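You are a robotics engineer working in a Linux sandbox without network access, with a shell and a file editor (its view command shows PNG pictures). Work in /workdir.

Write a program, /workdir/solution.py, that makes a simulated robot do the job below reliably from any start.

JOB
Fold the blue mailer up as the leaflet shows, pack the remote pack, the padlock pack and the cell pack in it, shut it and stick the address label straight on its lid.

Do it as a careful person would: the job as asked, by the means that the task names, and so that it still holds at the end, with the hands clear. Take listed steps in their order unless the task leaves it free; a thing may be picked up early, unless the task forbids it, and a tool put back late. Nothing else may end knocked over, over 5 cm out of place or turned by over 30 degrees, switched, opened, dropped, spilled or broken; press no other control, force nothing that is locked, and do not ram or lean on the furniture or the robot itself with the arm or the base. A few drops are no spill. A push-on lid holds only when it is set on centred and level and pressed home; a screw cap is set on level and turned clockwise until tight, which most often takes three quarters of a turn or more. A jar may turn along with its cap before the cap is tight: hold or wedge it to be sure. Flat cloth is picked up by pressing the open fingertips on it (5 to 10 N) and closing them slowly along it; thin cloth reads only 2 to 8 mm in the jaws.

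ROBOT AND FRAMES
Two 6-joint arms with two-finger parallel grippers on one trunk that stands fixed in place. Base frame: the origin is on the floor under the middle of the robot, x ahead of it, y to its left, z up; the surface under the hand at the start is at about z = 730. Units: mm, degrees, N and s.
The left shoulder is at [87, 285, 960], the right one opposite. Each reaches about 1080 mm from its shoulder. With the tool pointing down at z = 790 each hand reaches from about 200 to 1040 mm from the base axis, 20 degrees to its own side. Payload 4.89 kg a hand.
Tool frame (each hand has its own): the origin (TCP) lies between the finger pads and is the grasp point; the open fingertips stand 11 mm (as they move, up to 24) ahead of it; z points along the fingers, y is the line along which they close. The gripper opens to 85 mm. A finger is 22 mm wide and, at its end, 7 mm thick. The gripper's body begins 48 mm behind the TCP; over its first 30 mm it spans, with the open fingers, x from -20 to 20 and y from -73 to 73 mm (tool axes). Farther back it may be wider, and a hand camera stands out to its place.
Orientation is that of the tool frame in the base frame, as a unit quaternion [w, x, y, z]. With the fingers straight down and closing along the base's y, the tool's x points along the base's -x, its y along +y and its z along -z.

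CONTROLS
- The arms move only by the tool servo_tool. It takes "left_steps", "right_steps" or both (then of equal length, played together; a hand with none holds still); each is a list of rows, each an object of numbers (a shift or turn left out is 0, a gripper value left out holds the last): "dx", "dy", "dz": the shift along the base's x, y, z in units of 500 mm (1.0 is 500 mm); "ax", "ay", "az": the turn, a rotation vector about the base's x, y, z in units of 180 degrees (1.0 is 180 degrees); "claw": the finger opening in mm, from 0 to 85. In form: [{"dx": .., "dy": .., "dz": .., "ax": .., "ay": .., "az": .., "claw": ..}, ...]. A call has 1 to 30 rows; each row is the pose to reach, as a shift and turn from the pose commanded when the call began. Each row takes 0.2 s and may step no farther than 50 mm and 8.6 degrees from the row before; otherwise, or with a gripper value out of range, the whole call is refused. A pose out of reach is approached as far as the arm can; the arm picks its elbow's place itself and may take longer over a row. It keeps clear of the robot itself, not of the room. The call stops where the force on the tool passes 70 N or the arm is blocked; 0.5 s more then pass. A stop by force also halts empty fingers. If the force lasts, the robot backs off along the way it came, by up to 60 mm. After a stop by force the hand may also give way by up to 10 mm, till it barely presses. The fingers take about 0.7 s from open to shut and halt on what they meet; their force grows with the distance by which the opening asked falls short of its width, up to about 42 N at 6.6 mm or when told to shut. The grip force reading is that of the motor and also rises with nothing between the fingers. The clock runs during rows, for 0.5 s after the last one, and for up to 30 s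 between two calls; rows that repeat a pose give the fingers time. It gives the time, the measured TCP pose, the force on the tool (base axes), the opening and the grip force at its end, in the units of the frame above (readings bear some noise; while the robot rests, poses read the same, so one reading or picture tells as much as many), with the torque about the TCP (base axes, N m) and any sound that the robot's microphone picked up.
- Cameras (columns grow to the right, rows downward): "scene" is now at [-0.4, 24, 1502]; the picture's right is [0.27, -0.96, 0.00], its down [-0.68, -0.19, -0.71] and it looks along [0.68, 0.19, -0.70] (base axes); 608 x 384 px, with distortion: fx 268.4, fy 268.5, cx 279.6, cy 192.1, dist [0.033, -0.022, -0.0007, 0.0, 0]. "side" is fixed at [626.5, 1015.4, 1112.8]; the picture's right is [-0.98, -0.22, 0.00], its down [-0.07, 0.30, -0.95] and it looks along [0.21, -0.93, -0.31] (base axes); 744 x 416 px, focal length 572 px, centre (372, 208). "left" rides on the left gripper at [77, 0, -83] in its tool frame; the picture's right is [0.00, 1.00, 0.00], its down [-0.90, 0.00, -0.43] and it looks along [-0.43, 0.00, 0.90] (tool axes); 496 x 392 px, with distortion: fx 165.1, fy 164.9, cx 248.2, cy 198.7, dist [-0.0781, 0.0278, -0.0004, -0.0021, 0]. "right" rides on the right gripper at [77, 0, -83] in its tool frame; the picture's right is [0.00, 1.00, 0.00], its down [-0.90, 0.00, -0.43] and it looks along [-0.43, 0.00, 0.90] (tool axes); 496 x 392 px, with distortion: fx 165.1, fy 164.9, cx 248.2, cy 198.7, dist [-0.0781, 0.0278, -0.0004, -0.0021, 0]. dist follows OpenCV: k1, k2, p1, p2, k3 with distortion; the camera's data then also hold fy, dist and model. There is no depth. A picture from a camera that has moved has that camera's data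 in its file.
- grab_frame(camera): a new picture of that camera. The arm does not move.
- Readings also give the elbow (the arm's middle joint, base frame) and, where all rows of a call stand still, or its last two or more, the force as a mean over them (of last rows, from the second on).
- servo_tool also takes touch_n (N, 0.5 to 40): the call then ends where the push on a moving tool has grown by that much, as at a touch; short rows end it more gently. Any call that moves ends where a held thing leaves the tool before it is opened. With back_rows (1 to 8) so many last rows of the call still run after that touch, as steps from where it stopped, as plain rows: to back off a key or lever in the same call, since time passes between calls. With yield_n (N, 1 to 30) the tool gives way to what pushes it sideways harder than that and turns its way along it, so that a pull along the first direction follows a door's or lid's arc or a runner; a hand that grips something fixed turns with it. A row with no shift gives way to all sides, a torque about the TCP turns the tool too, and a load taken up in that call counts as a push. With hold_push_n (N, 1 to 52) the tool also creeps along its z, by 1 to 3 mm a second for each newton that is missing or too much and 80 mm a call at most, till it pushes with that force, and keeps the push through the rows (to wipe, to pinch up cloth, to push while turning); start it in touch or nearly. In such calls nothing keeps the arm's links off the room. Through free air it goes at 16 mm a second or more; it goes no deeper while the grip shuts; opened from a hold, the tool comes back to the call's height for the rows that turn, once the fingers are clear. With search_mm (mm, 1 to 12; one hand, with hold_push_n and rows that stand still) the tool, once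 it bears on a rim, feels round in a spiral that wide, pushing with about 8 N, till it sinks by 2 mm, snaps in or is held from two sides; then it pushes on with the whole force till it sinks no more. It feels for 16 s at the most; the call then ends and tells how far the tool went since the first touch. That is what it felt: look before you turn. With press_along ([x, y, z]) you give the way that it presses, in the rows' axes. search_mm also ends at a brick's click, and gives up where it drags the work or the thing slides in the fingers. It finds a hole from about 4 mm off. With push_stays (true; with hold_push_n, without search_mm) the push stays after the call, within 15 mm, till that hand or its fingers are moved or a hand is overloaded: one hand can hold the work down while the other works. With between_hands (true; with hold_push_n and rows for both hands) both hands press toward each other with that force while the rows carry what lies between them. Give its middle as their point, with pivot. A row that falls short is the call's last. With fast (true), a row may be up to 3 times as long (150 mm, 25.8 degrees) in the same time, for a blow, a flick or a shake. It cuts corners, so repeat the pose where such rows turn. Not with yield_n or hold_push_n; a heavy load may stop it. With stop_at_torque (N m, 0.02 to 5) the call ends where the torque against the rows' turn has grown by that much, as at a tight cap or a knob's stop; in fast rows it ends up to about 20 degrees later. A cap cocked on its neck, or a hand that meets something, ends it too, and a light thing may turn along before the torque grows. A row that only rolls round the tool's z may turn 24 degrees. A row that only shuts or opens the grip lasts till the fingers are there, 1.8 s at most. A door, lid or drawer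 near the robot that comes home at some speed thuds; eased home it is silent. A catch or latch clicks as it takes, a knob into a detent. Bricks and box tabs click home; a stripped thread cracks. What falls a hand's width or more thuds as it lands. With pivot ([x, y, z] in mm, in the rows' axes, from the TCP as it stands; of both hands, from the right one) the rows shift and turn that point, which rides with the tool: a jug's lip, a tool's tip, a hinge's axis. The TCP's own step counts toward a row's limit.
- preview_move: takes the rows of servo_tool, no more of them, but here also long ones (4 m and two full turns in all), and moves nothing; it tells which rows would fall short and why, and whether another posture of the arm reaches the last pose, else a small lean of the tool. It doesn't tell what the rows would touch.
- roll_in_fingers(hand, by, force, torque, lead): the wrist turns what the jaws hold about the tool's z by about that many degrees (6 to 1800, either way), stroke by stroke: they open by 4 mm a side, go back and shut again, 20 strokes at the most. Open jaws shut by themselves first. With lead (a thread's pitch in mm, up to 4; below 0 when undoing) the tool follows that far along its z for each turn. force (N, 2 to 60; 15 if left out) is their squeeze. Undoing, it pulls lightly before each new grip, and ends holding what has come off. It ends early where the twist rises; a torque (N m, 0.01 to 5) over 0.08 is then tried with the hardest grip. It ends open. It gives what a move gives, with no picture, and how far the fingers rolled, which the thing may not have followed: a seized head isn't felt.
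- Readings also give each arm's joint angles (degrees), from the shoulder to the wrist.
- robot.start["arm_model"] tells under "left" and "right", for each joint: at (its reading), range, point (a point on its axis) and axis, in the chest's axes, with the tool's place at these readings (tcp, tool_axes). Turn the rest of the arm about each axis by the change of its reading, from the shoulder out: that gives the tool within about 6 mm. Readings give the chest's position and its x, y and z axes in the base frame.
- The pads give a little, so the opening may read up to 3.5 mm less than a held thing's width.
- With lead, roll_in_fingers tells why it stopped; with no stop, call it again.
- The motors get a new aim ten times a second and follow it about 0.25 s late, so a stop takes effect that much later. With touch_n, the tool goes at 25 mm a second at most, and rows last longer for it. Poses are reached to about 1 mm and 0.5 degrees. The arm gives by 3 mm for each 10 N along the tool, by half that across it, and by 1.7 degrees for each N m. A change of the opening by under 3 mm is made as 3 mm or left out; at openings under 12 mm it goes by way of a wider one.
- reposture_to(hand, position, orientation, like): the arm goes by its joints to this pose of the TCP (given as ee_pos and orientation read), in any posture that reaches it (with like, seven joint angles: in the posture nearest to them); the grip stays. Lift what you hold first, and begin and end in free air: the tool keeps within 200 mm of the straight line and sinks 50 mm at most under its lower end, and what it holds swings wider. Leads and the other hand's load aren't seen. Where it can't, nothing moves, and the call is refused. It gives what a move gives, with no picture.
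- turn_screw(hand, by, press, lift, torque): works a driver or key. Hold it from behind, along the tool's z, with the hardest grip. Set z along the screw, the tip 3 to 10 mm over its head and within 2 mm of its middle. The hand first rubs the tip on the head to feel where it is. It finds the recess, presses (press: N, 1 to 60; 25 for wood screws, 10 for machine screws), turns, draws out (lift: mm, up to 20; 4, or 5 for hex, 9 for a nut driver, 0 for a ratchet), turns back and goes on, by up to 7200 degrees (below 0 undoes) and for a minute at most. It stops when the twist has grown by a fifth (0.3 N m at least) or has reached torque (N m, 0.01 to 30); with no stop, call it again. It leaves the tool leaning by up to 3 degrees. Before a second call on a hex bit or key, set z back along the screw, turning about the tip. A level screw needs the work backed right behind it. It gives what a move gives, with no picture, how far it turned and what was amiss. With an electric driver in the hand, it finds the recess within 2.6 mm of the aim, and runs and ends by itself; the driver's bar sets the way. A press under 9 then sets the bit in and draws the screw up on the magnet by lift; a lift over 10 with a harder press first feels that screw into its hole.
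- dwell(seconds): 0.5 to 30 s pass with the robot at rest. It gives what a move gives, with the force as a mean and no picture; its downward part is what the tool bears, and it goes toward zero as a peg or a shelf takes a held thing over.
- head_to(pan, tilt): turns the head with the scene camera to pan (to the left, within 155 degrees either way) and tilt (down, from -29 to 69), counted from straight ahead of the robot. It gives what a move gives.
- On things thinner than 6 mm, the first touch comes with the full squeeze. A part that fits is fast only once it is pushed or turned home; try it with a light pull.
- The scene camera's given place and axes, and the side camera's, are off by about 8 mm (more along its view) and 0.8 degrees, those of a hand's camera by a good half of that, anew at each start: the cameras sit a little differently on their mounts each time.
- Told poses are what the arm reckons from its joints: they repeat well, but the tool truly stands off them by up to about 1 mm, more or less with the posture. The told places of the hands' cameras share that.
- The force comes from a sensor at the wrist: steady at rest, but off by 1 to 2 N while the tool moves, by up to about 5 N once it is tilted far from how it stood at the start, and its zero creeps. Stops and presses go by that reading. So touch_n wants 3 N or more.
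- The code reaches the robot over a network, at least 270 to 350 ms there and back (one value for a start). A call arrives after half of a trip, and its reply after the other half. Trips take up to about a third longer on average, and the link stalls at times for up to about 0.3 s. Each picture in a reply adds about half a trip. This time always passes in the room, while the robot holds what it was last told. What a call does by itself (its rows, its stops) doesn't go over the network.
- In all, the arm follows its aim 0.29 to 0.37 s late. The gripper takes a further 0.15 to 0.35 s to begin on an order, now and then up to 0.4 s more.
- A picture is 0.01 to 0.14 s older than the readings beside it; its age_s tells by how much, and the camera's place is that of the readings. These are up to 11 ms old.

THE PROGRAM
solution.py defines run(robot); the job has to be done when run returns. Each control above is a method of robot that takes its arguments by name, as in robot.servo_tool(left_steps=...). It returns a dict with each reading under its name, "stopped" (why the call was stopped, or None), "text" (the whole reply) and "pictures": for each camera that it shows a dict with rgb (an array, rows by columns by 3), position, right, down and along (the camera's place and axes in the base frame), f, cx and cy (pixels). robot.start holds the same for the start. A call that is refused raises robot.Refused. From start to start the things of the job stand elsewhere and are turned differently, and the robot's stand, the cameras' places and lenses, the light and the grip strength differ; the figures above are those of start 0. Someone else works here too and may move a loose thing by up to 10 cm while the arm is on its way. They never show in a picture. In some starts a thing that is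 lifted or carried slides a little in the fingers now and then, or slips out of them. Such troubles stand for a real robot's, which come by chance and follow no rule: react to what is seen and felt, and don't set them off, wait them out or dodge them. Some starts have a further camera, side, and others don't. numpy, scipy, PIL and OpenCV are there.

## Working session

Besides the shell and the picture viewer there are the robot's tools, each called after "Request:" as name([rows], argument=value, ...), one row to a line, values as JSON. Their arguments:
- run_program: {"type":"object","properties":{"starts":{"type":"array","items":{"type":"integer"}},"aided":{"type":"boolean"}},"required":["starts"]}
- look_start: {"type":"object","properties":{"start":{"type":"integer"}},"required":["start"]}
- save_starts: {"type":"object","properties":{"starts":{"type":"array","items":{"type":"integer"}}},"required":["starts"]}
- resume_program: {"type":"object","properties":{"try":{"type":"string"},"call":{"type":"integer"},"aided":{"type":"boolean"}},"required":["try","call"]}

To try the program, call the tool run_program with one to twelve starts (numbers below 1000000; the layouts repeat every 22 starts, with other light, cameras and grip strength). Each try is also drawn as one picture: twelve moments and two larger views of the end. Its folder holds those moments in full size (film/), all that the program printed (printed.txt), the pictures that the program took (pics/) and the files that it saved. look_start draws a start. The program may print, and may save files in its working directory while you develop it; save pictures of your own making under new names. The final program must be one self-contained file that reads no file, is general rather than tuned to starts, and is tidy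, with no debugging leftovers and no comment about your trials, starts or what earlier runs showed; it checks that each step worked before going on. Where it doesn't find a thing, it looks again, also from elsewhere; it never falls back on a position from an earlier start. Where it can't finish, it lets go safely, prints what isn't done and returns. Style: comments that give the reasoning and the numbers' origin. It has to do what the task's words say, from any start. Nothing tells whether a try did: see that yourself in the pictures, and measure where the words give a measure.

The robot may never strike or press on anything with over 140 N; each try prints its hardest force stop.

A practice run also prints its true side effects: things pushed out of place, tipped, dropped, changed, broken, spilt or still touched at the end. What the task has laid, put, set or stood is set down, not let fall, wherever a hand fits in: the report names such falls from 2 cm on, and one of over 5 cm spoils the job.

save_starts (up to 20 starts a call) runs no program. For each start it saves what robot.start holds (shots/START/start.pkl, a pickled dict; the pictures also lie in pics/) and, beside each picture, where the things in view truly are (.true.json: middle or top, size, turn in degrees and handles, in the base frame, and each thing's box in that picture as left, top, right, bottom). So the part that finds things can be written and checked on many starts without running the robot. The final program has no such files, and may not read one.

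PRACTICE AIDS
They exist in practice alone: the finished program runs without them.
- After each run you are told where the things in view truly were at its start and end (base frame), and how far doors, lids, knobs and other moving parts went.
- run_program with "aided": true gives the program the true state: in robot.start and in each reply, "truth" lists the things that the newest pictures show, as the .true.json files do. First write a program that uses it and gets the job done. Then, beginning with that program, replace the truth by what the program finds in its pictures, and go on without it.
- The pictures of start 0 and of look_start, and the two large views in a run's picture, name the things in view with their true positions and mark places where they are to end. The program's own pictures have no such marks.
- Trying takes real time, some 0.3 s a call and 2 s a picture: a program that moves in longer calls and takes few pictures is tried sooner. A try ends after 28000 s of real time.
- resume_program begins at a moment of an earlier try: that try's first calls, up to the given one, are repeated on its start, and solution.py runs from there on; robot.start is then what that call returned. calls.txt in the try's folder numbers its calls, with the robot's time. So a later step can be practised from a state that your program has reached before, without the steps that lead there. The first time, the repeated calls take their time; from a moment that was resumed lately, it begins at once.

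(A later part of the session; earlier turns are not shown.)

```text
Not done: shut the lid; lay the label on the lid; press the label down

start 121: the program ran to its end; ended at 865 s after 427 calls; force stops 0; side effects: none; picture: runs/054_start121/film.png
truly, at the start (base frame, mm): blue mailer middle [698.0, 237.0, 731.0], turned -77.0 degrees; remote pack middle [667.0, -30.0, 739.0], turned -154.0 degrees; blue mailer inside top [702.0, 238.0, 733.0], turned -77.0 degrees; padlock pack middle [791.0, -17.0, 738.0], turned 23.0 degrees; cell pack middle [919.0, 64.0, 738.0], turned 59.0 degrees; address label middle [901.0, 533.0, 806.0], turned -105.0 degrees; blue mailer left front ear middle [594.0, 329.0, 731.0], turned to -0.0 degrees (shut 90.0, open 0.0); blue mailer left inner wall middle [656.0, 426.0, 731.0], turned to -0.0 degrees (shut 90.0, open 0.0); blue mailer left wall top middle [664.0, 393.0, 731.0], turned to -0.0 degrees (shut 90.0, open 0.0); green lead middle [727.0, -120.0, 734.0]; blue mailer left outer wall middle [671.0, 359.0, 731.0], turned to -0.0 degrees (shut 90.0, open 0.0); black lead middle [727.0, -225.0, 734.0]; blue mailer front wall middle [618.0, 219.0, 731.0], turned to -0.0 degrees (shut 90.0, open 0.0); green plug middle [828.0, -146.0, 737.0], turned -90.0 degrees; green plug middle [828.0, -94.0, 737.0], turned -90.0 degrees; blue mailer left back ear middle [753.0, 365.0, 731.0], turned to 0.0 degrees (shut 90.0, open 0.0)
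truly, at the end (base frame, mm): blue mailer middle [684.0, 217.0, 731.0], turned -91.0 degrees; remote pack middle [693.0, 268.0, 742.0], turned -93.0 degrees; blue mailer inside top [688.0, 217.0, 733.0], turned -91.0 degrees; padlock pack middle [691.0, 162.0, 741.0], turned 92.0 degrees; cell pack middle [691.0, 212.0, 741.0], turned -89.0 degrees; address label middle [687.0, 220.0, 794.0], turned -90.0 degrees; blue mailer left wall top middle [686.0, 307.0, 794.0], turned to 94.6 degrees (shut 90.0, open 0.0); blue mailer left front ear middle [656.0, 307.0, 762.0], turned to 89.4 degrees (shut 90.0, open 0.0); blue mailer left outer wall middle [686.0, 310.0, 763.0], turned to 89.6 degrees (shut 90.0, open 0.0); blue mailer left lid wing middle [687.0, 299.0, 769.0], turned to 89.9 degrees (shut 90.0, open 0.0); blue mailer left inner wall middle [686.0, 303.0, 763.0], turned to 84.7 degrees (shut 90.0, open 0.0); blue mailer left back ear middle [714.0, 306.0, 761.0], turned to 89.5 degrees (shut 90.0, open 0.0); white lead middle [726.0, -330.0, 734.0]; blue mailer lid middle [685.0, 217.0, 792.0], turned to 91.5 degrees (shut 90.0, open 0.0); blue mailer front wall middle [632.0, 217.0, 763.0], turned to 89.3 degrees (shut 90.0, open 0.0); blue mailer tuck flap middle [635.0, 217.0, 762.0], turned to 88.1 degrees (shut 90.0, open 0.0)
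truly, parts that move: blue mailer left front ear turns from 90 (shut) to 0 (open) degrees: -0 at the start, -0 to 171.5 on the way, 89.4 at the end; blue mailer left inner wall turns from 90 (shut) to 0 (open) degrees: -0 at the start, -0 to 107.1 on the way, 84.7 at the end; blue mailer left wall top turns from 90 (shut) to 0 (open) degrees: -0 at the start, -0 to 99.2 on the way, 94.6 at the end; blue mailer left outer wall turns from 90 (shut) to 0 (open) degrees: -0 at the start, -0 to 90.4 on the way, 89.6 at the end; blue mailer front wall turns from 90 (shut) to 0 (open) degrees: -0 at the start, -0 to 95.9 on the way, 89.3 at the end; blue mailer left back ear turns from 90 (shut) to 0 (open) degrees: 0 at the start, -13.4 to 172 on the way, 89.5 at the end; blue mailer back wall turns from 90 (shut) to 0 (open) degrees: -0 at the start, -0 to 149.1 on the way, 91.1 at the end; blue mailer right back ear turns from 90 (shut) to 0 (open) degrees: 0 at the start, -30.5 to 172 on the way, 89.5 at the end
The label lies 4 mm from the middle of the lid, turned by 1 degrees.
The mailer is folded, packed, shut and labelled.

start 126: the program ran to its end; ended at 885 s after 461 calls; force stops 0; side effects: none; picture: runs/054_start126/film.png
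truly, at the start (base frame, mm): blue mailer middle [787.0, 301.0, 731.0], turned -68.0 degrees; remote pack middle [729.0, 35.0, 739.0], turned -31.0 degrees; blue mailer inside top [790.0, 302.0, 733.0], turned -68.0 degrees; padlock pack middle [820.0, 8.0, 738.0], turned -107.0 degrees; cell pack middle [986.0, 86.0, 738.0], turned 153.0 degrees; address label middle [938.0, 551.0, 806.0], turned -79.0 degrees; blue mailer left front ear middle [669.0, 375.0, 731.0], turned to -0.0 degrees (shut 90.0, open 0.0); green lead middle [777.0, -70.0, 734.0]; black lead middle [777.0, -175.0, 734.0]; blue mailer front wall middle [710.0, 270.0, 731.0], turned to 0.0 degrees (shut 90.0, open 0.0); blue mailer left outer wall middle [740.0, 417.0, 731.0], turned to -0.0 degrees (shut 90.0, open 0.0); blue mailer left wall top middle [727.0, 449.0, 731.0], turned to -0.0 degrees (shut 90.0, open 0.0); blue mailer left inner wall middle [714.0, 481.0, 731.0], turned to -0.0 degrees (shut 90.0, open 0.0); white lead middle [776.0, -280.0, 734.0]; black plug middle [868.0, -149.0, 737.0], turned -90.0 degrees; green plug middle [878.0, -96.0, 737.0], turned -90.0 degrees
truly, at the end (base frame, mm): blue mailer middle [719.0, 221.0, 731.0], turned -88.0 degrees; remote pack middle [724.0, 275.0, 742.0], turned -91.0 degrees; blue mailer inside top [723.0, 222.0, 733.0], turned -88.0 degrees; padlock pack middle [730.0, 168.0, 741.0], turned -84.0 degrees; cell pack middle [724.0, 218.0, 741.0], turned 92.0 degrees; address label middle [721.0, 225.0, 794.0], turned -89.0 degrees; blue mailer left wall top middle [716.0, 312.0, 794.0], turned to 92.0 degrees (shut 90.0, open 0.0); blue mailer left front ear middle [687.0, 311.0, 762.0], turned to 89.4 degrees (shut 90.0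, open 0.0); blue mailer left outer wall middle [716.0, 315.0, 763.0], turned to 89.6 degrees (shut 90.0, open 0.0); blue mailer left lid wing middle [718.0, 302.0, 769.0], turned to 92.9 degrees (shut 90.0, open 0.0); blue mailer left inner wall middle [716.0, 308.0, 764.0], turned to 87.3 degrees (shut 90.0, open 0.0); blue mailer left back ear middle [745.0, 312.0, 761.0], turned to 89.5 degrees (shut 90.0, open 0.0); blue mailer lid middle [719.0, 221.0, 792.0], turned to 91.5 degrees (shut 90.0, open 0.0); blue mailer front wall middle [667.0, 220.0, 763.0], turned to 89.3 degrees (shut 90.0, open 0.0); blue mailer tuck flap middle [670.0, 220.0, 762.0], turned to 88.1 degrees (shut 90.0, open 0.0); white lead middle [776.0, -280.0, 734.0]
truly, parts that move: blue mailer left front ear turns from 90 (shut) to 0 (open) degrees: -0 at the start, -0 to 172 on the way, 89.4 at the end; blue mailer front wall turns from 90 (shut) to 0 (open) degrees: 0 at the start, 0 to 94 on the way, 89.3 at the end; blue mailer left outer wall turns from 90 (shut) to 0 (open) degrees: -0 at the start, -0 to 90.4 on the way, 89.6 at the end; blue mailer left wall top turns from 90 (shut) to 0 (open) degrees: -0 at the start, -0 to 99.5 on the way, 92 at the end; blue mailer left inner wall turns from 90 (shut) to 0 (open) degrees: -0 at the start, -0 to 99.6 on the way, 87.3 at the end; blue mailer left back ear turns from 90 (shut) to 0 (open) degrees: 0 at the start, -13.4 to 172 on the way, 89.5 at the end; blue mailer right front ear turns from 90 (shut) to 0 (open) degrees: -0 at the start, -0 to 172 on the way, 89.4 at the end; blue mailer back wall turns from 90 (shut) to 0 (open) degrees: -0 at the start, -0 to 149.2 on the way, 91.1 at the end
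The label lies 4 mm from the middle of the lid, turned by -1 degrees.
The mailer is folded, packed, shut and labelled.

start 130: the program ran to its end; ended at 878 s after 456 calls; force stops 0; side effects: none; picture: runs/054_start130/film.png
truly, at the start (base frame, mm): blue mailer middle [759.0, 250.0, 731.0], turned -87.0 degrees; remote pack middle [705.0, -30.0, 739.0], turned 86.0 degrees; blue mailer inside top [763.0, 250.0, 733.0], turned -87.0 degrees; padlock pack middle [909.0, -1.0, 738.0], turned 8.0 degrees; cell pack middle [1025.0, 16.0, 738.0], turned -132.0 degrees; address label middle [908.0, 458.0, 806.0], turned -69.0 degrees; blue mailer left front ear middle [672.0, 358.0, 731.0], turned to -0.0 degrees (shut 90.0, open 0.0); blue mailer front wall middle [677.0, 245.0, 731.0], turned to 0.0 degrees (shut 90.0, open 0.0); blue mailer left outer wall middle [753.0, 374.0, 731.0], turned to -0.0 degrees (shut 90.0, open 0.0); blue mailer left wall top middle [751.0, 409.0, 731.0], turned to -0.0 degrees (shut 90.0, open 0.0); green lead middle [777.0, -120.0, 734.0]; blue mailer left inner wall middle [749.0, 443.0, 731.0], turned to -0.0 degrees (shut 90.0, open 0.0); blue mailer right front ear middle [684.0, 133.0, 731.0], turned to -0.0 degrees (shut 90.0, open 0.0); black lead middle [777.0, -225.0, 734.0]; blue mailer right inner wall middle [770.0, 56.0, 731.0], turned to -0.0 degrees (shut 90.0, open 0.0); blue mailer right wall top middle [768.0, 90.0, 731.0], turned to -0.0 degrees (shut 90.0, open 0.0)
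truly, at the end (base frame, mm): blue mailer middle [722.0, 218.0, 731.0], turned -89.0 degrees; remote pack middle [726.0, 267.0, 742.0], turned 92.0 degrees; blue mailer inside top [726.0, 218.0, 733.0], turned -89.0 degrees; padlock pack middle [729.0, 165.0, 741.0], turned -85.0 degrees; cell pack middle [726.0, 214.0, 741.0], turned -88.0 degrees; address label middle [724.0, 220.0, 794.0], turned -88.0 degrees; blue mailer left wall top middle [720.0, 309.0, 794.0], turned to 91.4 degrees (shut 90.0, open 0.0); blue mailer left front ear middle [690.0, 308.0, 762.0], turned to 89.4 degrees (shut 90.0, open 0.0); blue mailer left outer wall middle [719.0, 312.0, 763.0], turned to 89.6 degrees (shut 90.0, open 0.0); blue mailer left lid wing middle [721.0, 300.0, 769.0], turned to 91.6 degrees (shut 90.0, open 0.0); blue mailer left inner wall middle [720.0, 305.0, 764.0], turned to 88.0 degrees (shut 90.0, open 0.0); blue mailer left back ear middle [748.0, 309.0, 761.0], turned to 89.5 degrees (shut 90.0, open 0.0); blue mailer lid middle [722.0, 218.0, 792.0], turned to 91.5 degrees (shut 90.0, open 0.0); white lead middle [776.0, -330.0, 734.0]; blue mailer front wall middle [670.0, 217.0, 763.0], turned to 89.2 degrees (shut 90.0, open 0.0); blue mailer tuck flap middle [673.0, 217.0, 762.0], turned to 88.1 degrees (shut 90.0, open 0.0)
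truly, parts that move: blue mailer left front ear turns from 90 (shut) to 0 (open) degrees: -0 at the start, -0 to 172 on the way, 89.4 at the end; blue mailer front wall turns from 90 (shut) to 0 (open) degrees: 0 at the start, 0 to 96.3 on the way, 89.2 at the end; blue mailer left outer wall turns from 90 (shut) to 0 (open) degrees: -0 at the start, -0 to 90.4 on the way, 89.6 at the end; blue mailer left wall top turns from 90 (shut) to 0 (open) degrees: -0 at the start, -0 to 98.2 on the way, 91.4 at the end; blue mailer left inner wall turns from 90 (shut) to 0 (open) degrees: -0 at the start, -0 to 109.1 on the way, 88 at the end; blue mailer right front ear turns from 90 (shut) to 0 (open) degrees: -0 at the start, -0 to 172 on the way, 89.4 at the end; blue mailer right inner wall turns from 90 (shut) to 0 (open) degrees: -0 at the start, -0 to 109.5 on the way, 93.1 at the end; blue mailer right wall top turns from 90 (shut) to 0 (open) degrees: -0 at the start, -0 to 98.5 on the way, 86.2 at the end
The label lies 2 mm from the middle of the lid, turned by 1 degrees.
The mailer is folded, packed, shut and labelled.
```

View /workdir/runs/054_start120/film.png

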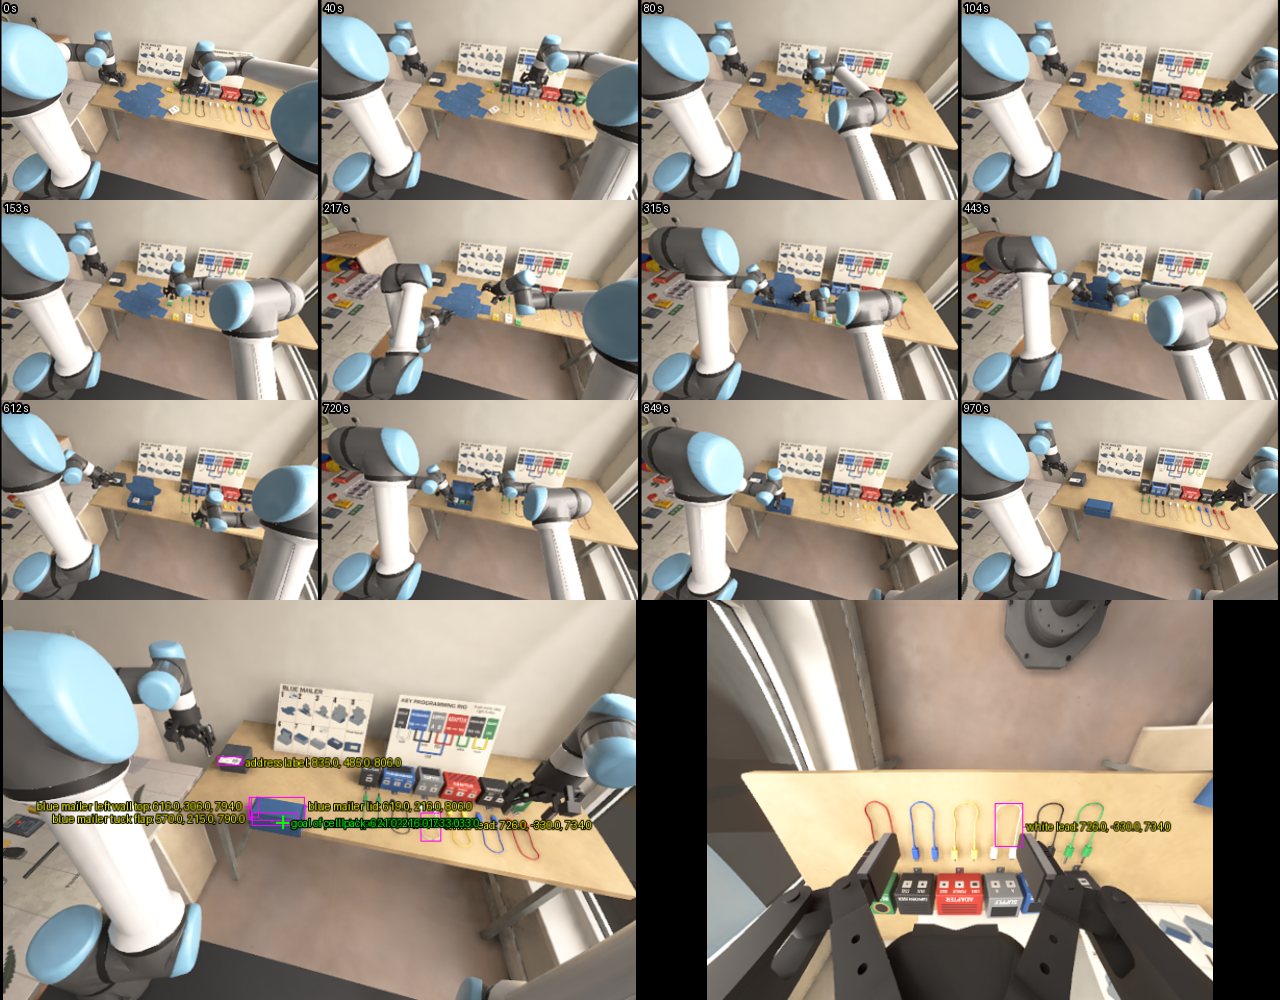

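```bash
cd /workdir; cat p/5_fold.py
```

```text
# ---------------------------------------------------------------- folding
# Creased board springs back to a little over half of the angle that it was bent to, so whatever has to stay
# up is either bent well past upright or held. One hand holds the light mailer while the other folds.
# Poses are written for a hand that works from the left; a mirrored frame makes them the right hand's.

ACROSS = rz(-90) @ DOWN     # fingers down and closing along u, the camera on the hand's own side
PINCH = 42                  # from the front crease to the ends of the fingers that hold the front wall
SEATED = 57                 # pressed to this height, with about 16 N, a side wall's strip lies level
FORK = 26                   # the flattest that the left wrist gets the fingers near the table's edge


def front_grip(frame, angle, opening=0, r=PINCH):
    """Fingers astride the front wall, which stands at this angle; the hand leans away from the other one."""
    return frame.tip((-HALF_U - r * cosd(angle), 35, BOARD / 2 + r * sind(angle)),
                     ry(angle - 90) @ rx(-25) @ ACROSS, opening)


def wall_grip(frame, opening=0, z=32, v=90.1):
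    """Fingers astride a finished side wall, leaning away from the lid."""
    return frame.tip((-5, v, z), ry(-15) @ DOWN, opening)


def beside(frame, place, lean, opening=0, y=0, u=0):
    """Fingers closing across a side wall and leaning outward; the point y of their ends is at place (v, w)."""
    return frame.tip((u, *place), rx(-lean) @ DOWN, opening, (0, y, 0))


def under_side(frame, angle, r=112, u=0):
    """The shut fingers' upper edge under the unrolled side wall, r from its crease."""
    return beside(frame, (HALF_V, 1) + r * heading(angle) + BOARD / 2 * heading(angle - 90), 50, y=-7, u=u)


def behind_back(frame, angle, r, v, slope=None):
    """The shut fingers' side against the outside of the back wall or of the lid above it."""
    slope = slope or np.interp(angle, [60, 100, 140], [22, 35, 48])
    forward, roll = np.interp(angle, [40, 85, 105, 140], [.12, -.2, -.2, .05]), np.interp(angle, [95, 140], [0, 50])
    R = pointing((forward, -cosd(slope), -sind(slope)), (-cosd(roll), 0, sind(roll)))
    out = vec(sind(angle), 0, -cosd(angle))
    gap = BOARD / 2 + 11 * abs(R[:, 0] @ out) + 7 * abs(R[:, 1] @ out)
    return frame.tip(vec(HALF_U + r * cosd(angle), v, BOARD / 2 + r * sind(angle)) + gap * out, R, 0)


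def pressing(state, side, z):
    """The fingertips' edge on a flat side wall. The right arm is nearly stretched, so it leans toward its shoulder."""
    v, turn = (110, 0) if side == LEFT else (135, 30)
    return Frame(state, side).tip((0, v, z), rz(turn) @ rx(-35) @ rz(90) @ DOWN, 40, (-11, 0, 0))


def fork(frame, u, z, opening):
    return frame.tip((u, 35, z), ry(FORK - 90) @ rx(-25) @ ACROSS, opening)


def lid_point(lid, short, out=BOARD / 2):
    """(u, w) of a point on the lid's outside, so far short of the tuck's crease."""
    return vec(HALF_U, WALL + BOARD / 2) + (LID - short) * heading(90 + lid) + out * heading(lid)


def one_finger(frame, place, tilt, opening, which):
    """The end of the FRONT or BACK finger at (u, w), in the middle of the mailer's width."""
    return frame.tip((place[0], 0, place[1]), ry(-tilt) @ ACROSS, opening, (0, which * opening / 2, 0))


def on_lid(frame, lid, tilt, opening=60, lift=0):
    return one_finger(frame, lid_point(lid, 31) + (0, lift), tilt, opening, BACK)


class Folding:
    """The leaflet's steps 2 to 7."""

    def __init__(self, scene):
        self.scene, self.arms = scene, scene.arms
        self.held = None        # the mailer's state when the holding hand took it
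        self.done = set()       # the sides whose tabs have clicked, and the flaps that stay bent

    def holding(self, hand, **lifted):
        return Frame({**self.held, **lifted}, hand)

    def expect(self, crease, low, high):
        if not low <= self.scene.box[crease] <= high:
            what = crease if isinstance(crease, str) else f'{NAME[crease[1]]} {crease[0]}'
            raise Trouble(f'the {what} panel stands at {self.scene.box[crease]:.0f} degrees')

    def check_grip(self, hand, thickness):
        if not -2.5 < self.arms.width(hand) - thickness < 4:
            raise Trouble(f'the {NAME[hand]} hand does not hold the mailer')

    # ---- holding

    def drag_to_edge(self):
        """Slide the flat blank under both hands till its front wall overhangs the table's edge."""
        arms, scene = self.arms, self.scene
        goal = scene.table.frame.state(78, scene.table.frame.local(placed(scene.home)[1])[1])
        for _ in range(5):
            scene.look(LEFT)
            if apart(scene.box, goal) < 14 and scene.table.frame.local(scene.frame().p)[0] < 82:
                return
            arms.move(RIGHT, standby(Frame(goal, RIGHT)))
            hands = [LEFT] + [RIGHT] * arms.reaches(RIGHT, [pressing(scene.box, RIGHT, z) for z in (60, -4)])

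            def press(states, z, **options):
                arms.move(LEFT, *[[pressing(state, side, z) for state in states] for side in hands], **options)
            press([scene.box], 60)
            press([scene.box], 9)
            press([scene.box], -4, step=4, wait=1)      # 7 mm into the board: the arms give, with about 10 N
            # The fingers slip on the board by nearly a third of their way, so they go that much farther.
            way = sliding(scene.box, goal, share=1 + min(.4, 35 / apart(scene.box, goal)))
            press(way, -4, step=10, turn=3, wait=1)
            press(way[-1:], 60)
            arms.move(RIGHT, standby(Frame(goal, RIGHT)))
            scene.box.update(goal)
        raise Trouble('the blank does not slide to the edge')

    def fork_front(self):
        """Take the flat front wall by its overhang, raising it to the fingers' slope as they shut."""
        arms, frame = self.arms, self.scene.frame()
        self.scene.box = {'front': 0, 'back': 0, 'lid': 0, **self.scene.box}
        u = -HALF_U - PINCH * cosd(FORK)
        arms.move(LEFT, [fork(frame, *p, 50) for p in ((-122, 90), (-122, 20), (-112, 11), (u, 3))])
        arms.move(LEFT, [fork(frame, u, 3, opening) for opening in (35, 18)], wait=2)
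        arms.move(LEFT, [fork(frame, u, 12, 18), front_grip(frame, FORK, 18), front_grip(frame, FORK)], wait=3)
        self.taken(LEFT, BOARD, lambda f: front_grip(f, FORK))
        self.scene.box['front'] = FORK

    def take_front(self):
        """Take the creased front wall as it stands, and hold it upright."""
        arms, frame, angle = self.arms, self.scene.frame(), self.scene.box['front']
        arms.move(LEFT, [front_grip(frame, angle, 30, r) for r in (110, 75, PINCH)])
        arms.move(LEFT, front_grip(frame, angle), wait=3)
        self.taken(LEFT, BOARD, lambda f: front_grip(f, angle))
        self.turn_front(90)

    def turn_front(self, angle):
        self.arms.move(LEFT, [front_grip(self.holding(LEFT), a) for a in span(self.scene.box['front'], angle, 7)])
        self.scene.box['front'] = angle

    def leave_front(self):
        frame, angle = self.holding(LEFT), self.scene.box['front']
        self.arms.move(LEFT, front_grip(frame, angle, 30), wait=2)
        self.arms.move(LEFT, [front_grip(frame, angle, 30, r) for r in (75, 110)] + [standby(frame)])

    def take_wall(self):
        arms, frame = self.arms, self.scene.frame(RIGHT)
        arms.move(RIGHT, [wall_grip(frame, 36, 110, 140), wall_grip(frame, 36, 92), wall_grip(frame, 36)])
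        arms.move(RIGHT, wall_grip(frame), wait=3)
        self.taken(RIGHT, STRIP + BOARD, wall_grip)

    def leave_wall(self, frame):
        self.arms.move(RIGHT, wall_grip(frame, 36), wait=2)
        self.arms.move(RIGHT, [wall_grip(frame, 36, 92), wall_grip(frame, 36, 130, 150), standby(frame)])

    def taken(self, hand, thickness, grip):
        """Check a new grip, and bring the mailer back to its place with it."""
        scene = self.scene
        self.check_grip(hand, thickness)
        if apart(scene.box, scene.home) > 8:
            way = [grip(Frame(state, hand)) for state in sliding(scene.box, scene.home)]
            self.arms.move(hand, way, step=12, turn=3)
            scene.box.update(scene.home)
        self.held = dict(scene.box)

    # ---- front and back

    def raise_ends(self):
        """Bend the back wall so far that it stays nearly upright by itself, then crease the front wall."""
        scene = self.scene
        if 'front' in scene.box:        # begun before
            scene.look(RIGHT, 'back', 'front')
        if scene.box.get('front', 0) < 32:
            self.drag_to_edge()
            self.fork_front()
            if scene.box['back'] < 25:
                self.swing_bottom()
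                scene.look(RIGHT, 'back')
                self.expect('back', 25, 75)
            if scene.box['back'] < 70:
                self.overbend_back()
                scene.look(RIGHT, 'back')
                self.expect('back', 70, 100)
            # The grip shifts as it bends the flat wall, so it is given up and later taken anew.
            self.turn_front(98)
            self.turn_front(54)
            self.leave_front()
            scene.look(RIGHT, 'front', 'back')
        self.expect('front', 32, 75)

    def swing_bottom(self):
        """No finger gets under the flat lid. So the right hand pins the lid and the left swings all the rest
        up about the back crease; laid down again, the lid stands off the table."""
        arms, left, right = self.arms, self.holding(LEFT), self.holding(RIGHT)

        def pin(u, v, z):
            return right.tip((u, v, z), pointing((.08, -sind(52), -cosd(52)), (0, 0, 1)), 0, (-11, 0, 0))

        def swung(angle):
            r = 2 * HALF_U + 2 * sind(min(angle, 90))
            wall = angle + np.interp(angle, [0, 70], [FORK, 0])
            u, w = vec(HALF_U, BOARD / 2) + (r * heading(angle) + PINCH * heading(wall)) * (-1, 1)
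            return left.tip((u, 35, w), ry(wall - 90) @ rx(-25) @ ACROSS, 0)
        arms.move(RIGHT, [pin(100, 110, 90), pin(140, 68, 25), pin(140, 68, 8)])
        arms.move(RIGHT, pin(140, 68, 0), step=4, wait=1)
        arms.move(LEFT, [swung(a) for a in span(0, 107, 7)], step=25, wait=1)
        arms.move(LEFT, [swung(a) for a in span(107, 45, 7)], step=25)
        arms.move(RIGHT, [pin(135, 80, 20), pin(135, 185, 50), pin(120, 200, 90)])
        arms.move(LEFT, [swung(a) for a in span(45, 0, 7)], step=25)
        self.check_grip(LEFT, BOARD)
        self.scene.box['back'] = 40

    def overbend_back(self):
        """Bend the back wall to 150 degrees, from where it springs back to 87. The side walls fold its flat ears
        back on the way."""
        arms, frame = self.arms, self.scene.frame(RIGHT)
        first = self.scene.box['back'] - 7

        def push(angle):        # first under the lid's wing, which stands highest, then on the wall itself
            return behind_back(frame, angle, np.interp(angle, [35, 60, 80, 105], [130, 110, 110, 50]),
                               np.interp(angle, [80, 105], [104, 68]))
        arms.move(RIGHT, [behind_back(frame, first + 20, 130, 190), behind_back(frame, first, 130, 155), push(first)])
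        arms.move(RIGHT, [push(a) for a in span(first, 105, 5)], step=20)
        arms.move(RIGHT, [push(a) for a in span(105, 136, 5)], step=12)
        for angle in (146, 152, 155, 158):      # the arm gives by the last 8 degrees
            arms.move(RIGHT, push(angle), step=3)
            if np.linalg.norm(arms.force(RIGHT)) > 20:      # 150 degrees take 14 N
                break
        arms.dwell(3)       # held bent, board creeps
        arms.move(RIGHT, [push(a) for a in span(angle, 105, 7)]
                  + [behind_back(frame, a, 50, 68, 35) for a in (100, 90, 80, 68)]
                  + [behind_back(frame, 68, 55, 175, 35)])
        self.scene.box.update({'back': 85, ('back ear', LEFT): -16, ('back ear', RIGHT): -16})

    def right_back(self):
        """The crease's friction holds the back wall anywhere from 75 to 87 degrees; leave it at the most, as
        under 83 its ear is in the way of the side wall's strip."""
        frame = self.scene.frame(RIGHT)

        def push(angle, v=104):
            return behind_back(frame, angle, 110, v)
        self.arms.move(RIGHT, [push(73, 200), push(48, 170), push(48)])
        self.arms.move(RIGHT, [push(a) for a in span(48, 98, 6)], step=20)
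        self.arms.move(RIGHT, [push(a) for a in span(94, 76, 2)] + [push(64), push(64, 170), push(85, 200)], step=25)
        self.arms.move(RIGHT, beside(frame, (195, 100), 35))        # round the wing's end

    # ---- sides

    def fold_ear(self, side, end):
        """Lead an ear round its crease to 170 degrees, from where it springs back to square."""
        arms, frame = self.arms, self.scene.frame(side)
        leaning = end == BACK and side == RIGHT     # that wall is still loose, and yields to a push high up
        wall, height, a, b, over = (86, 14, 37, 30, 4) if leaning else (89.5, 30, 34, 28, 2)
        up, inward = vec(end * cosd(wall), 0, sind(wall)), vec(-end * sind(wall), 0, cosd(wall))
        R = pointing(-cosd(35) * (vec(0, cosd(15), 0) + sind(15) * inward) - sind(35) * up, (-1, 0, 0))

        def at(out, ahead, lift=0):
            return frame.tip(vec(end * HALF_U, EAR_V + out, BOARD / 2 + lift) + height * up + ahead * inward, R, 0)
        arms.move(side, [at(85, -35, 25), at(a, -32)])
        arms.move(side, [at(a + 2, -15)] + [at(a * cosd(t) + 2, b * sind(t)) for t in range(0, 151, 15)]
                  + [at(4 - a, 15 - over)], step=11, wait=1)
        arms.move(side, [at(4 - a, b), at(-10, b + 8), at(40, b + 8), at(70, b + 8, 25)], step=30)
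        self.scene.box['front ear' if end == FRONT else 'back ear', side] = 90

    def lift_side(self, side, raised, lowered, u):
        """The holder raises this side off the table, the fingers go under it, and they lead it upright."""
        arms, frame = self.arms, self.scene.frame(side)

        def at(v, z):
            return beside(frame, (v, z), 50, y=-7, u=u)
        arms.move(side, [at(200, 130), at(250, 85), at(245, 26)], raised, step=30)
        arms.move(side, at(203, 26))
        arms.move(side, under_side(frame, 14, u=u), lowered, step=15, wait=1)
        arms.move(side, [under_side(frame, a, u=u * (90 - a) / 70) for a in span(20, 90, 5)], step=12, wait=1)

    def roll_side(self, side):
        """With the side wall upright against the ears, one finger backs it and the other leads the inner wall
        over and down, till a squeeze at the foot brings its tab to the slot."""
        arms, frame = self.arms, self.scene.frame(side)

        def inner(bend):        # where a finger bears on the inner wall; the strip's crease takes the first of the bend
            return (vec(HALF_V, 64.5) + STRIP * heading(90 + min(.85 * bend, 95)) + 45 * heading(90 + bend)
                    + BOARD / 2 * heading(bend))

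        def astride(bend, z):
            d = inner(bend) - (HALF_V + BOARD / 2, z)
            width = np.linalg.norm(d)
            return beside(frame, inner(bend), 180 - bearing(d) % 360, width, -width / 2)
        arms.move(side, [beside(frame, inner(0), 52, w, -w / 2 - 7) for w in (10, 20, 30, 40, 50, 60, 68)], wait=1)
        arms.move(side, [beside(frame, inner(bend), 52, 68, -34 - 7 * (bend < 40)) for bend in range(10, 51, 10)],
                  step=10)
        arms.move(side, astride(60, 42), wait=1)
        way = (70, 43), (80, 43), (90, 43), (100, 42), (110, 40), (120, 37), (135, 33)
        arms.move(side, [astride(bend, z) for bend, z in way], step=6, turn=5, wait=1)
        arms.move(side, beside(frame, (78, 9), 0, 34), step=8, wait=1)
        for opening in (26, 18, 10, 0):
            arms.move(side, beside(frame, (95 - max(opening, STRIP + BOARD) / 2, 9), 0, opening), wait=2)
        arms.dwell(2)
        arms.move(side, beside(frame, (90.1, 9), 0, 30), wait=2)
        arms.move(side, beside(frame, (90.1, 85), 0, 30))
        self.scene.box.update({('outer', side): 90, ('strip', side): 88, ('inner', side): 92})

    def press_side(self, side, depths):
        """Press on the strip, which drives the tab into its slot, till it clicks. The wall's top is at 66 mm
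        and the arm gives 0.3 mm per newton, so 60 mm is a light press and 51 mm is one of 28 N."""
        arms, frame, clicks = self.arms, self.scene.frame(side), self.arms.clicks
        arms.move(side, [beside(frame, (88, z), 0) for z in (90, 72)], wait=3)
        for z in depths:
            arms.move(side, beside(frame, (88, z), 0), step=4, wait=1)
            if arms.clicks > clicks:
                break
        arms.move(side, beside(frame, (88, 90), 0))

    def fold_right(self):
        arms, scene, outer = self.arms, self.scene, ('outer', RIGHT)
        scene.box.setdefault(outer, 0)
        scene.look(RIGHT, 'front', 'back', outer)
        self.take_front()
        if scene.box[outer] < 20:
            scene.look(RIGHT, 'back')
            self.fold_ear(RIGHT, FRONT)
            self.fold_ear(RIGHT, BACK)
            scene.look(RIGHT, 'back')

            # Lifted by its front wall, the mailer hangs level only with that wall at the crease's resting angle.
            def carried(angle, z):
                return front_grip(self.holding(LEFT, z=z, roll=-z / 7), angle)
            self.lift_side(RIGHT, [carried(70, 8), carried(50, 22), carried(42, 34)],
                           [carried(50, 12), carried(60, 0), carried(75, 0), carried(90, 0)], -15)
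            frame = scene.frame(RIGHT)
            arms.move(RIGHT, [under_side(frame, a) for a in span(80, 30, 10)] + [under_side(frame, 28, 150)], step=25)
            scene.box.update({outer: 40, 'back': 77})
            self.check_grip(LEFT, BOARD)
            scene.look(RIGHT, 'back', outer)
            self.expect(outer, 20, 60)
        clicks = arms.clicks
        if scene.box[outer] < 75:
            self.right_back()
            frame = scene.frame(RIGHT)
            arms.move(RIGHT, [under_side(frame, 35, 165), under_side(frame, 22, 150), under_side(frame, 22)])
            arms.move(RIGHT, [under_side(frame, a) for a in span(30, 90, 5)], step=12, wait=1)
            self.roll_side(RIGHT)
        self.latch(RIGHT, clicks)
        self.right_back()
        self.turn_front(93)
        self.turn_front(90)
        self.press_side(RIGHT, (SEATED,))
        self.leave_front()
        scene.box.update(front=89.5, back=89.5)
        scene.look(RIGHT, outer)
        self.expect(outer, 75, 110)
        scene.box[outer] = 90

    def latch(self, side, clicks):
        """Press on the rolled wall till its tab clicks, unless it has since `clicks` were counted."""
        if self.arms.clicks == clicks and side not in self.done:
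            self.press_side(side, (60, 57, 54, 51))
            if self.arms.clicks == clicks:
                raise Trouble(f'the {NAME[side]} wall did not click home')
        self.done.add(side)

    def fold_left(self):
        arms, scene, outer = self.arms, self.scene, ('outer', LEFT)
        scene.box.setdefault(outer, 0)
        scene.look(LEFT, outer)
        self.take_wall()
        clicks = arms.clicks
        if scene.box[outer] < 20:
            scene.look(LEFT)
            self.fold_ear(LEFT, BACK)
            self.fold_ear(LEFT, FRONT)
            scene.look(LEFT)

            def rolled(angle):      # about the right wall's foot
                return wall_grip(self.holding(RIGHT, z=HALF_V * sind(angle), roll=angle))
            clicks = arms.clicks
            self.lift_side(LEFT, [rolled(0), rolled(5), rolled(10)], [rolled(5), rolled(0)], 0)
            self.roll_side(LEFT)
        self.latch(LEFT, clicks)
        self.press_side(LEFT, (SEATED + 2,))
        self.leave_wall(self.holding(RIGHT))
        scene.look(LEFT, outer)
        self.expect(outer, 75, 110)
        scene.box[outer] = 90

    def bring_home(self):
        """Slide the open mailer back to the work place, if someone has moved it."""
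        self.scene.look(LEFT)
        if apart(self.scene.box, self.scene.home) > 25:
            self.take_wall()
            self.leave_wall(self.holding(RIGHT))
            self.scene.look(LEFT)

    # ---- lid

    def fold_tuck(self):
        """Bend the tuck to 132 degrees, from where it springs back to about 75. The lid is leant back meanwhile,
        as the forearm would meet the table with the fingers any flatter than 80 degrees from the vertical."""
        arms, frame = self.arms, self.scene.frame()

        def grip(tuck, lid, r=28, opening=0):
            place = (vec(HALF_U, 25, WALL + BOARD / 2) + LID * vec(-sind(lid), 0, cosd(lid))
                     + r * vec(-sind(lid + tuck), 0, cosd(lid + tuck)))
            return frame.tip(place, ry(-lid - tuck) @ rx(-30) @ ACROSS, opening)
        arms.move(LEFT, [frame.tip((15, 140, 290), rx(-30) @ ACROSS, 50), grip(0, 0, 95, 50), grip(0, 0, 28, 50)])
        arms.move(LEFT, grip(0, 0), wait=3)
        self.check_grip(LEFT, BOARD)
        arms.move(LEFT, [grip(t, np.interp(t, [55, 132], [0, -52])) for t in span(0, 132, 7)], wait=1)
        arms.dwell(3)
        arms.move(LEFT, [grip(*p) for p in np.linspace((132, -52), (80, -17), 8)])
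        arms.move(LEFT, grip(80, -17, 28, 40), wait=2)
        arms.move(LEFT, grip(80, -17, 95, 40))
        self.scene.box.update(tuck=75, lid=-21)

    def fold_wing(self, side):
        """Lead a wing round with one finger and squeeze it toward the lid with both, to 160 degrees, from where it
        springs back to square. Under 88 degrees it would land on the side wall."""
        arms, frame = self.arms, self.scene.frame(side)
        lid = ry(-self.scene.box['lid'] - 1)
        R = lid @ pointing((0, -cosd(28), -sind(28)), (0, 0, 1))

        def at(out, ahead, opening=60, back=0, lift=0):     # the front finger's corner, from the wing's crease
            return frame.tip(vec(HALF_U, WING_V, WALL + BOARD / 2) + lid @ vec(-ahead, out, 62 + lift), R, opening,
                             (11, opening / 2 + back, 0))
        arms.move(side, [at(110, 40, lift=50), at(90, -30, back=7, lift=30), at(85, -30, back=7), at(36, -22, back=7)])
        arms.move(side, [at(37 * cosd(a) + 1.5 * sind(a), 36 * sind(a) + 14 * sind(2 * a), back=7 * (a < 85))
                         for a in range(0, 91, 15)] + [at(-8, 34), at(-18, 30), at(-28, 28)], step=8)
        arms.move(side, [at(-30, 32, 34), at(-34, 24, 26), at(-42, 24, 26)], step=8, wait=2)
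        arms.move(side, at(-42, 16, 18), wait=16)
        arms.move(side, [at(-34, 22, 34), at(-28, 33, 56)], wait=2)
        arms.move(side, [at(-5, 34), at(70, 34), at(90, 34, lift=60)], step=30)
        self.scene.box.update({('wing', side): 90, 'lid': -22})

    def fold_flaps(self):
        scene = self.scene
        if not {'tuck', ('wing', LEFT)} <= self.done:
            scene.look(RIGHT)
            self.take_wall()
            if 'tuck' not in self.done:
                self.fold_tuck()
                self.confirm(LEFT, 'tuck', 50)
            self.fold_wing(LEFT)
            self.confirm(LEFT, ('wing', LEFT), 35)
            self.leave_wall(self.holding(RIGHT))
        scene.look(LEFT)
        scene.box['front'] = 90
        self.take_front()
        self.fold_wing(RIGHT)
        self.confirm(RIGHT, ('wing', RIGHT), 35)
        self.leave_front()

    def confirm(self, hand, crease, least):
        """Check by eye that a flap has stayed bent. Once it shows against the blue lid the picture tells no
        more, so the board's known spring gives its exact angle."""
        angle = self.scene.box[crease]
        self.scene.look(hand, crease)
        self.expect(crease, least, 120)
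        self.scene.box[crease] = angle
        self.done.add(crease)

    def shut_lid(self):
        scene = self.scene
        scene.look(LEFT, 'lid')
        if scene.box['lid'] < 15 and apart(scene.box, scene.home) > 15:
            self.take_front()
            self.leave_front()
            scene.look(LEFT, 'lid')
        if scene.box['lid'] < 65:
            self.lead_lid()
        frame = scene.frame()
        self.arms.move(LEFT, [on_lid(frame, lid, np.interp(lid, [77, 86], [15, 0])) for lid in (77, 80, 84, 88, 93)],
                       step=8, wait=2)
        self.arms.move(LEFT, on_lid(frame, 90, 0, lift=60))
        scene.box.update(lid=91, tuck=89)
        scene.look(LEFT, 'lid')
        self.expect('lid', 85, 100)

    def lead_lid(self):
        """The rear finger drives the lid and the front one keeps the tuck bent past square, till its edge is behind
        the front wall. The push down on the tuck keeps the mailer in place."""
        arms, scene = self.arms, self.scene
        frame, first, before = scene.frame(), scene.box['lid'] - 5, dict(scene.box)

        def on_tuck(lid, tuck, r, tilt=0, opening=None, lift=0):
            place = lid_point(lid, 0, 0) + r * heading(90 + lid + tuck) + BOARD / 2 * heading(lid + tuck)
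            opening = opening or min(55, (lid_point(lid, 0) - place) @ heading(lid) / cosd(lid - tilt))
            return one_finger(frame, place + (0, lift), tilt, opening, FRONT)

        def spanning(lid, place):
            d = lid_point(lid, 32) - place
            return one_finger(frame, place, bearing(d), np.linalg.norm(d), FRONT)
        arms.move(LEFT, [frame.tip((-20, 60, 260), ACROSS, 55)] + [on_tuck(first, 80, 24, 0, 55, z) for z in (40, 10)])
        arms.move(LEFT, [on_tuck(first + 2, 86, 24, 0, 55, 2), on_tuck(first + 6, 94, 25, 0, 55, 1),
                         on_tuck(first + 12, 98, 26, 0, 55)], step=6, wait=1)
        arms.move(LEFT, [on_tuck(lid, 100, 28, 0, 50) for lid in span(first + 15, 20, 5)], step=10, wait=1)
        arms.move(LEFT, [on_tuck(lid, np.interp(lid, [20, 48], [100, 114]), np.interp(lid, [20, 48], [28, 38]),
                                 np.interp(lid, [25, 60], [0, 22])) for lid in range(25, 51, 5)], step=10, wait=1)
        # With a wing caught on its wall the lid stays at 25 degrees, and going on would pull the mailer off the table.
        scene.box.update(lid=45, tuck=115)
        scene.look(RIGHT, 'lid')
        scene.box['tuck'] = 80
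        if scene.box['lid'] < 35 or apart(scene.box, before) > 15:
            arms.grip(LEFT, 85)
            raise Trouble('a wing has caught on its wall')
        arms.move(LEFT, [spanning(lid, (u, w)) for lid, u, w in ((55, -39, 79), (60, -40, 75), (65, -42, 73),
                                                                 (69, -44, 72), (73, -46, 71), (77, -49, 70))],
                  step=6, wait=1)
        arms.move(LEFT, [on_lid(frame, 77, 15, opening) for opening in (45, 60)], wait=1)
```

```bash
cd /workdir && ls runs/054_start120 runs/054_start120/film; ls runs/054_start120/pics | wc -l; cat w/v5.py; sed -n 1,5p runs/054_start120/calls.txt; tail -130 runs/054_start120/calls.txt | cut -c1-160
```

```text
runs/054_start120:
calls.txt
film
film.png
pics
printed.txt
solution.py

runs/054_start120/film:
00_0s.png
01_40s.png
02_80s.png
03_104s.png
04_153s.png
05_217s.png
06_315s.png
07_443s.png
08_612s.png
09_720s.png
10_849s.png
11_970s.png
134
exec(open('/workdir/w/vt.py').read())
I=[]
for a in sys.argv[1:]:
    r,n=a.split(':'); 
    f=pics(r)[int(n)] if n.isdigit() else sorted(glob.glob(f'/workdir/runs/{r}/film/*'))[int(n[1:])]
    im=cv2.imread(f); im=cv2.resize(im,None,fx=480/im.shape[0],fy=480/im.shape[0],interpolation=cv2.INTER_CUBIC); cv2.putText(im,a,(5,20),0,.6,(0,255,0),2); I.append(im)
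sheet(I,2 if len(I)<=4 else 3)
1 2.7 s servo_tool
2 5.9 s servo_tool
3 6.2 s grab_frame
4 9.2 s servo_tool
5 9.6 s grab_frame
356 648.0 s servo_tool
357 649.8 s servo_tool
358 655.0 s servo_tool
359 658.8 s dwell
360 661.5 s servo_tool
361 663.1 s servo_tool
362 664.6 s servo_tool
363 669.0 s servo_tool
364 669.3 s grab_frame
365 674.8 s servo_tool
366 680.2 s servo_tool
367 682.6 s servo_tool
368 687.0 s servo_tool
369 688.8 s servo_tool
370 691.2 s servo_tool
371 695.3 s servo_tool
372 695.6 s grab_frame
373 697.7 s servo_tool
374 700.5 s servo_tool
375 701.8 s servo_tool
376 702.1 s grab_frame
377 706.3 s servo_tool
378 708.7 s servo_tool
379 709.9 s servo_tool
380 714.9 s servo_tool
381 720.3 s servo_tool
382 722.9 s servo_tool
383 727.4 s servo_tool
384 729.2 s servo_tool
385 731.6 s servo_tool
386 735.6 s servo_tool
387 736.0 s grab_frame
388 738.7 s servo_tool
389 742.5 s servo_tool
390 743.7 s servo_tool
391 744.0 s grab_frame
392 749.1 s servo_tool
393 751.7 s servo_tool
394 754.5 s servo_tool
395 757.3 s servo_tool
396 758.5 s servo_tool
397 758.8 s grab_frame
398 762.3 s servo_tool
399 763.7 s servo_tool
400 765.3 s servo_tool
401 768.4 s servo_tool
402 769.8 s servo_tool
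403 773.7 s servo_tool
404 774.0 s grab_frame
405 776.2 s servo_tool
406 778.6 s servo_tool
407 780.2 s servo_tool
408 785.6 s servo_tool
409 787.8 s servo_tool
410 788.1 s grab_frame
411 795.5 s servo_tool
412 798.2 s servo_tool
413 800.3 s servo_tool
414 804.2 s servo_tool
415 804.5 s grab_frame
416 806.6 s servo_tool
417 809.2 s servo_tool
418 810.8 s servo_tool
419 812.4 s servo_tool
420 814.8 s servo_tool
421 815.1 s grab_frame
422 822.6 s servo_tool
423 825.2 s servo_tool
424 826.7 s servo_tool
425 830.4 s servo_tool
426 830.8 s grab_frame
427 833.0 s servo_tool
428 835.6 s servo_tool
429 837.2 s servo_tool
430 838.8 s servo_tool
431 841.0 s servo_tool
432 841.4 s grab_frame
433 848.8 s servo_tool
434 851.4 s servo_tool
435 852.8 s servo_tool
436 856.6 s servo_tool
437 857.0 s grab_frame
438 859.1 s servo_tool
439 861.8 s servo_tool
440 863.4 s servo_tool
441 865.0 s servo_tool
442 867.2 s servo_tool
443 867.6 s grab_frame
444 875.0 s servo_tool
445 877.8 s servo_tool
446 879.2 s servo_tool
447 883.0 s servo_tool
448 883.3 s grab_frame
449 885.5 s servo_tool
450 888.1 s servo_tool
451 889.9 s servo_tool
452 891.4 s servo_tool
453 893.6 s servo_tool
454 894.0 s grab_frame
455 901.4 s servo_tool
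456 904.0 s servo_tool
457 905.4 s servo_tool
458 909.2 s servo_tool
459 909.5 s grab_frame
460 911.7 s servo_tool
461 914.3 s servo_tool
462 916.0 s servo_tool
463 917.5 s servo_tool
464 919.7 s servo_tool
465 920.1 s grab_frame
466 927.6 s servo_tool
467 930.2 s servo_tool
468 931.6 s servo_tool
469 935.4 s servo_tool
470 935.8 s grab_frame
471 937.9 s servo_tool
472 940.5 s servo_tool
473 942.2 s servo_tool
474 943.8 s servo_tool
475 946.0 s servo_tool
476 946.4 s grab_frame
477 953.8 s servo_tool
478 956.5 s servo_tool
479 957.9 s servo_tool
480 961.7 s servo_tool
481 962.0 s grab_frame
482 964.1 s servo_tool
483 966.6 s servo_tool
484 968.2 s servo_tool
485 969.8 s servo_tool
```

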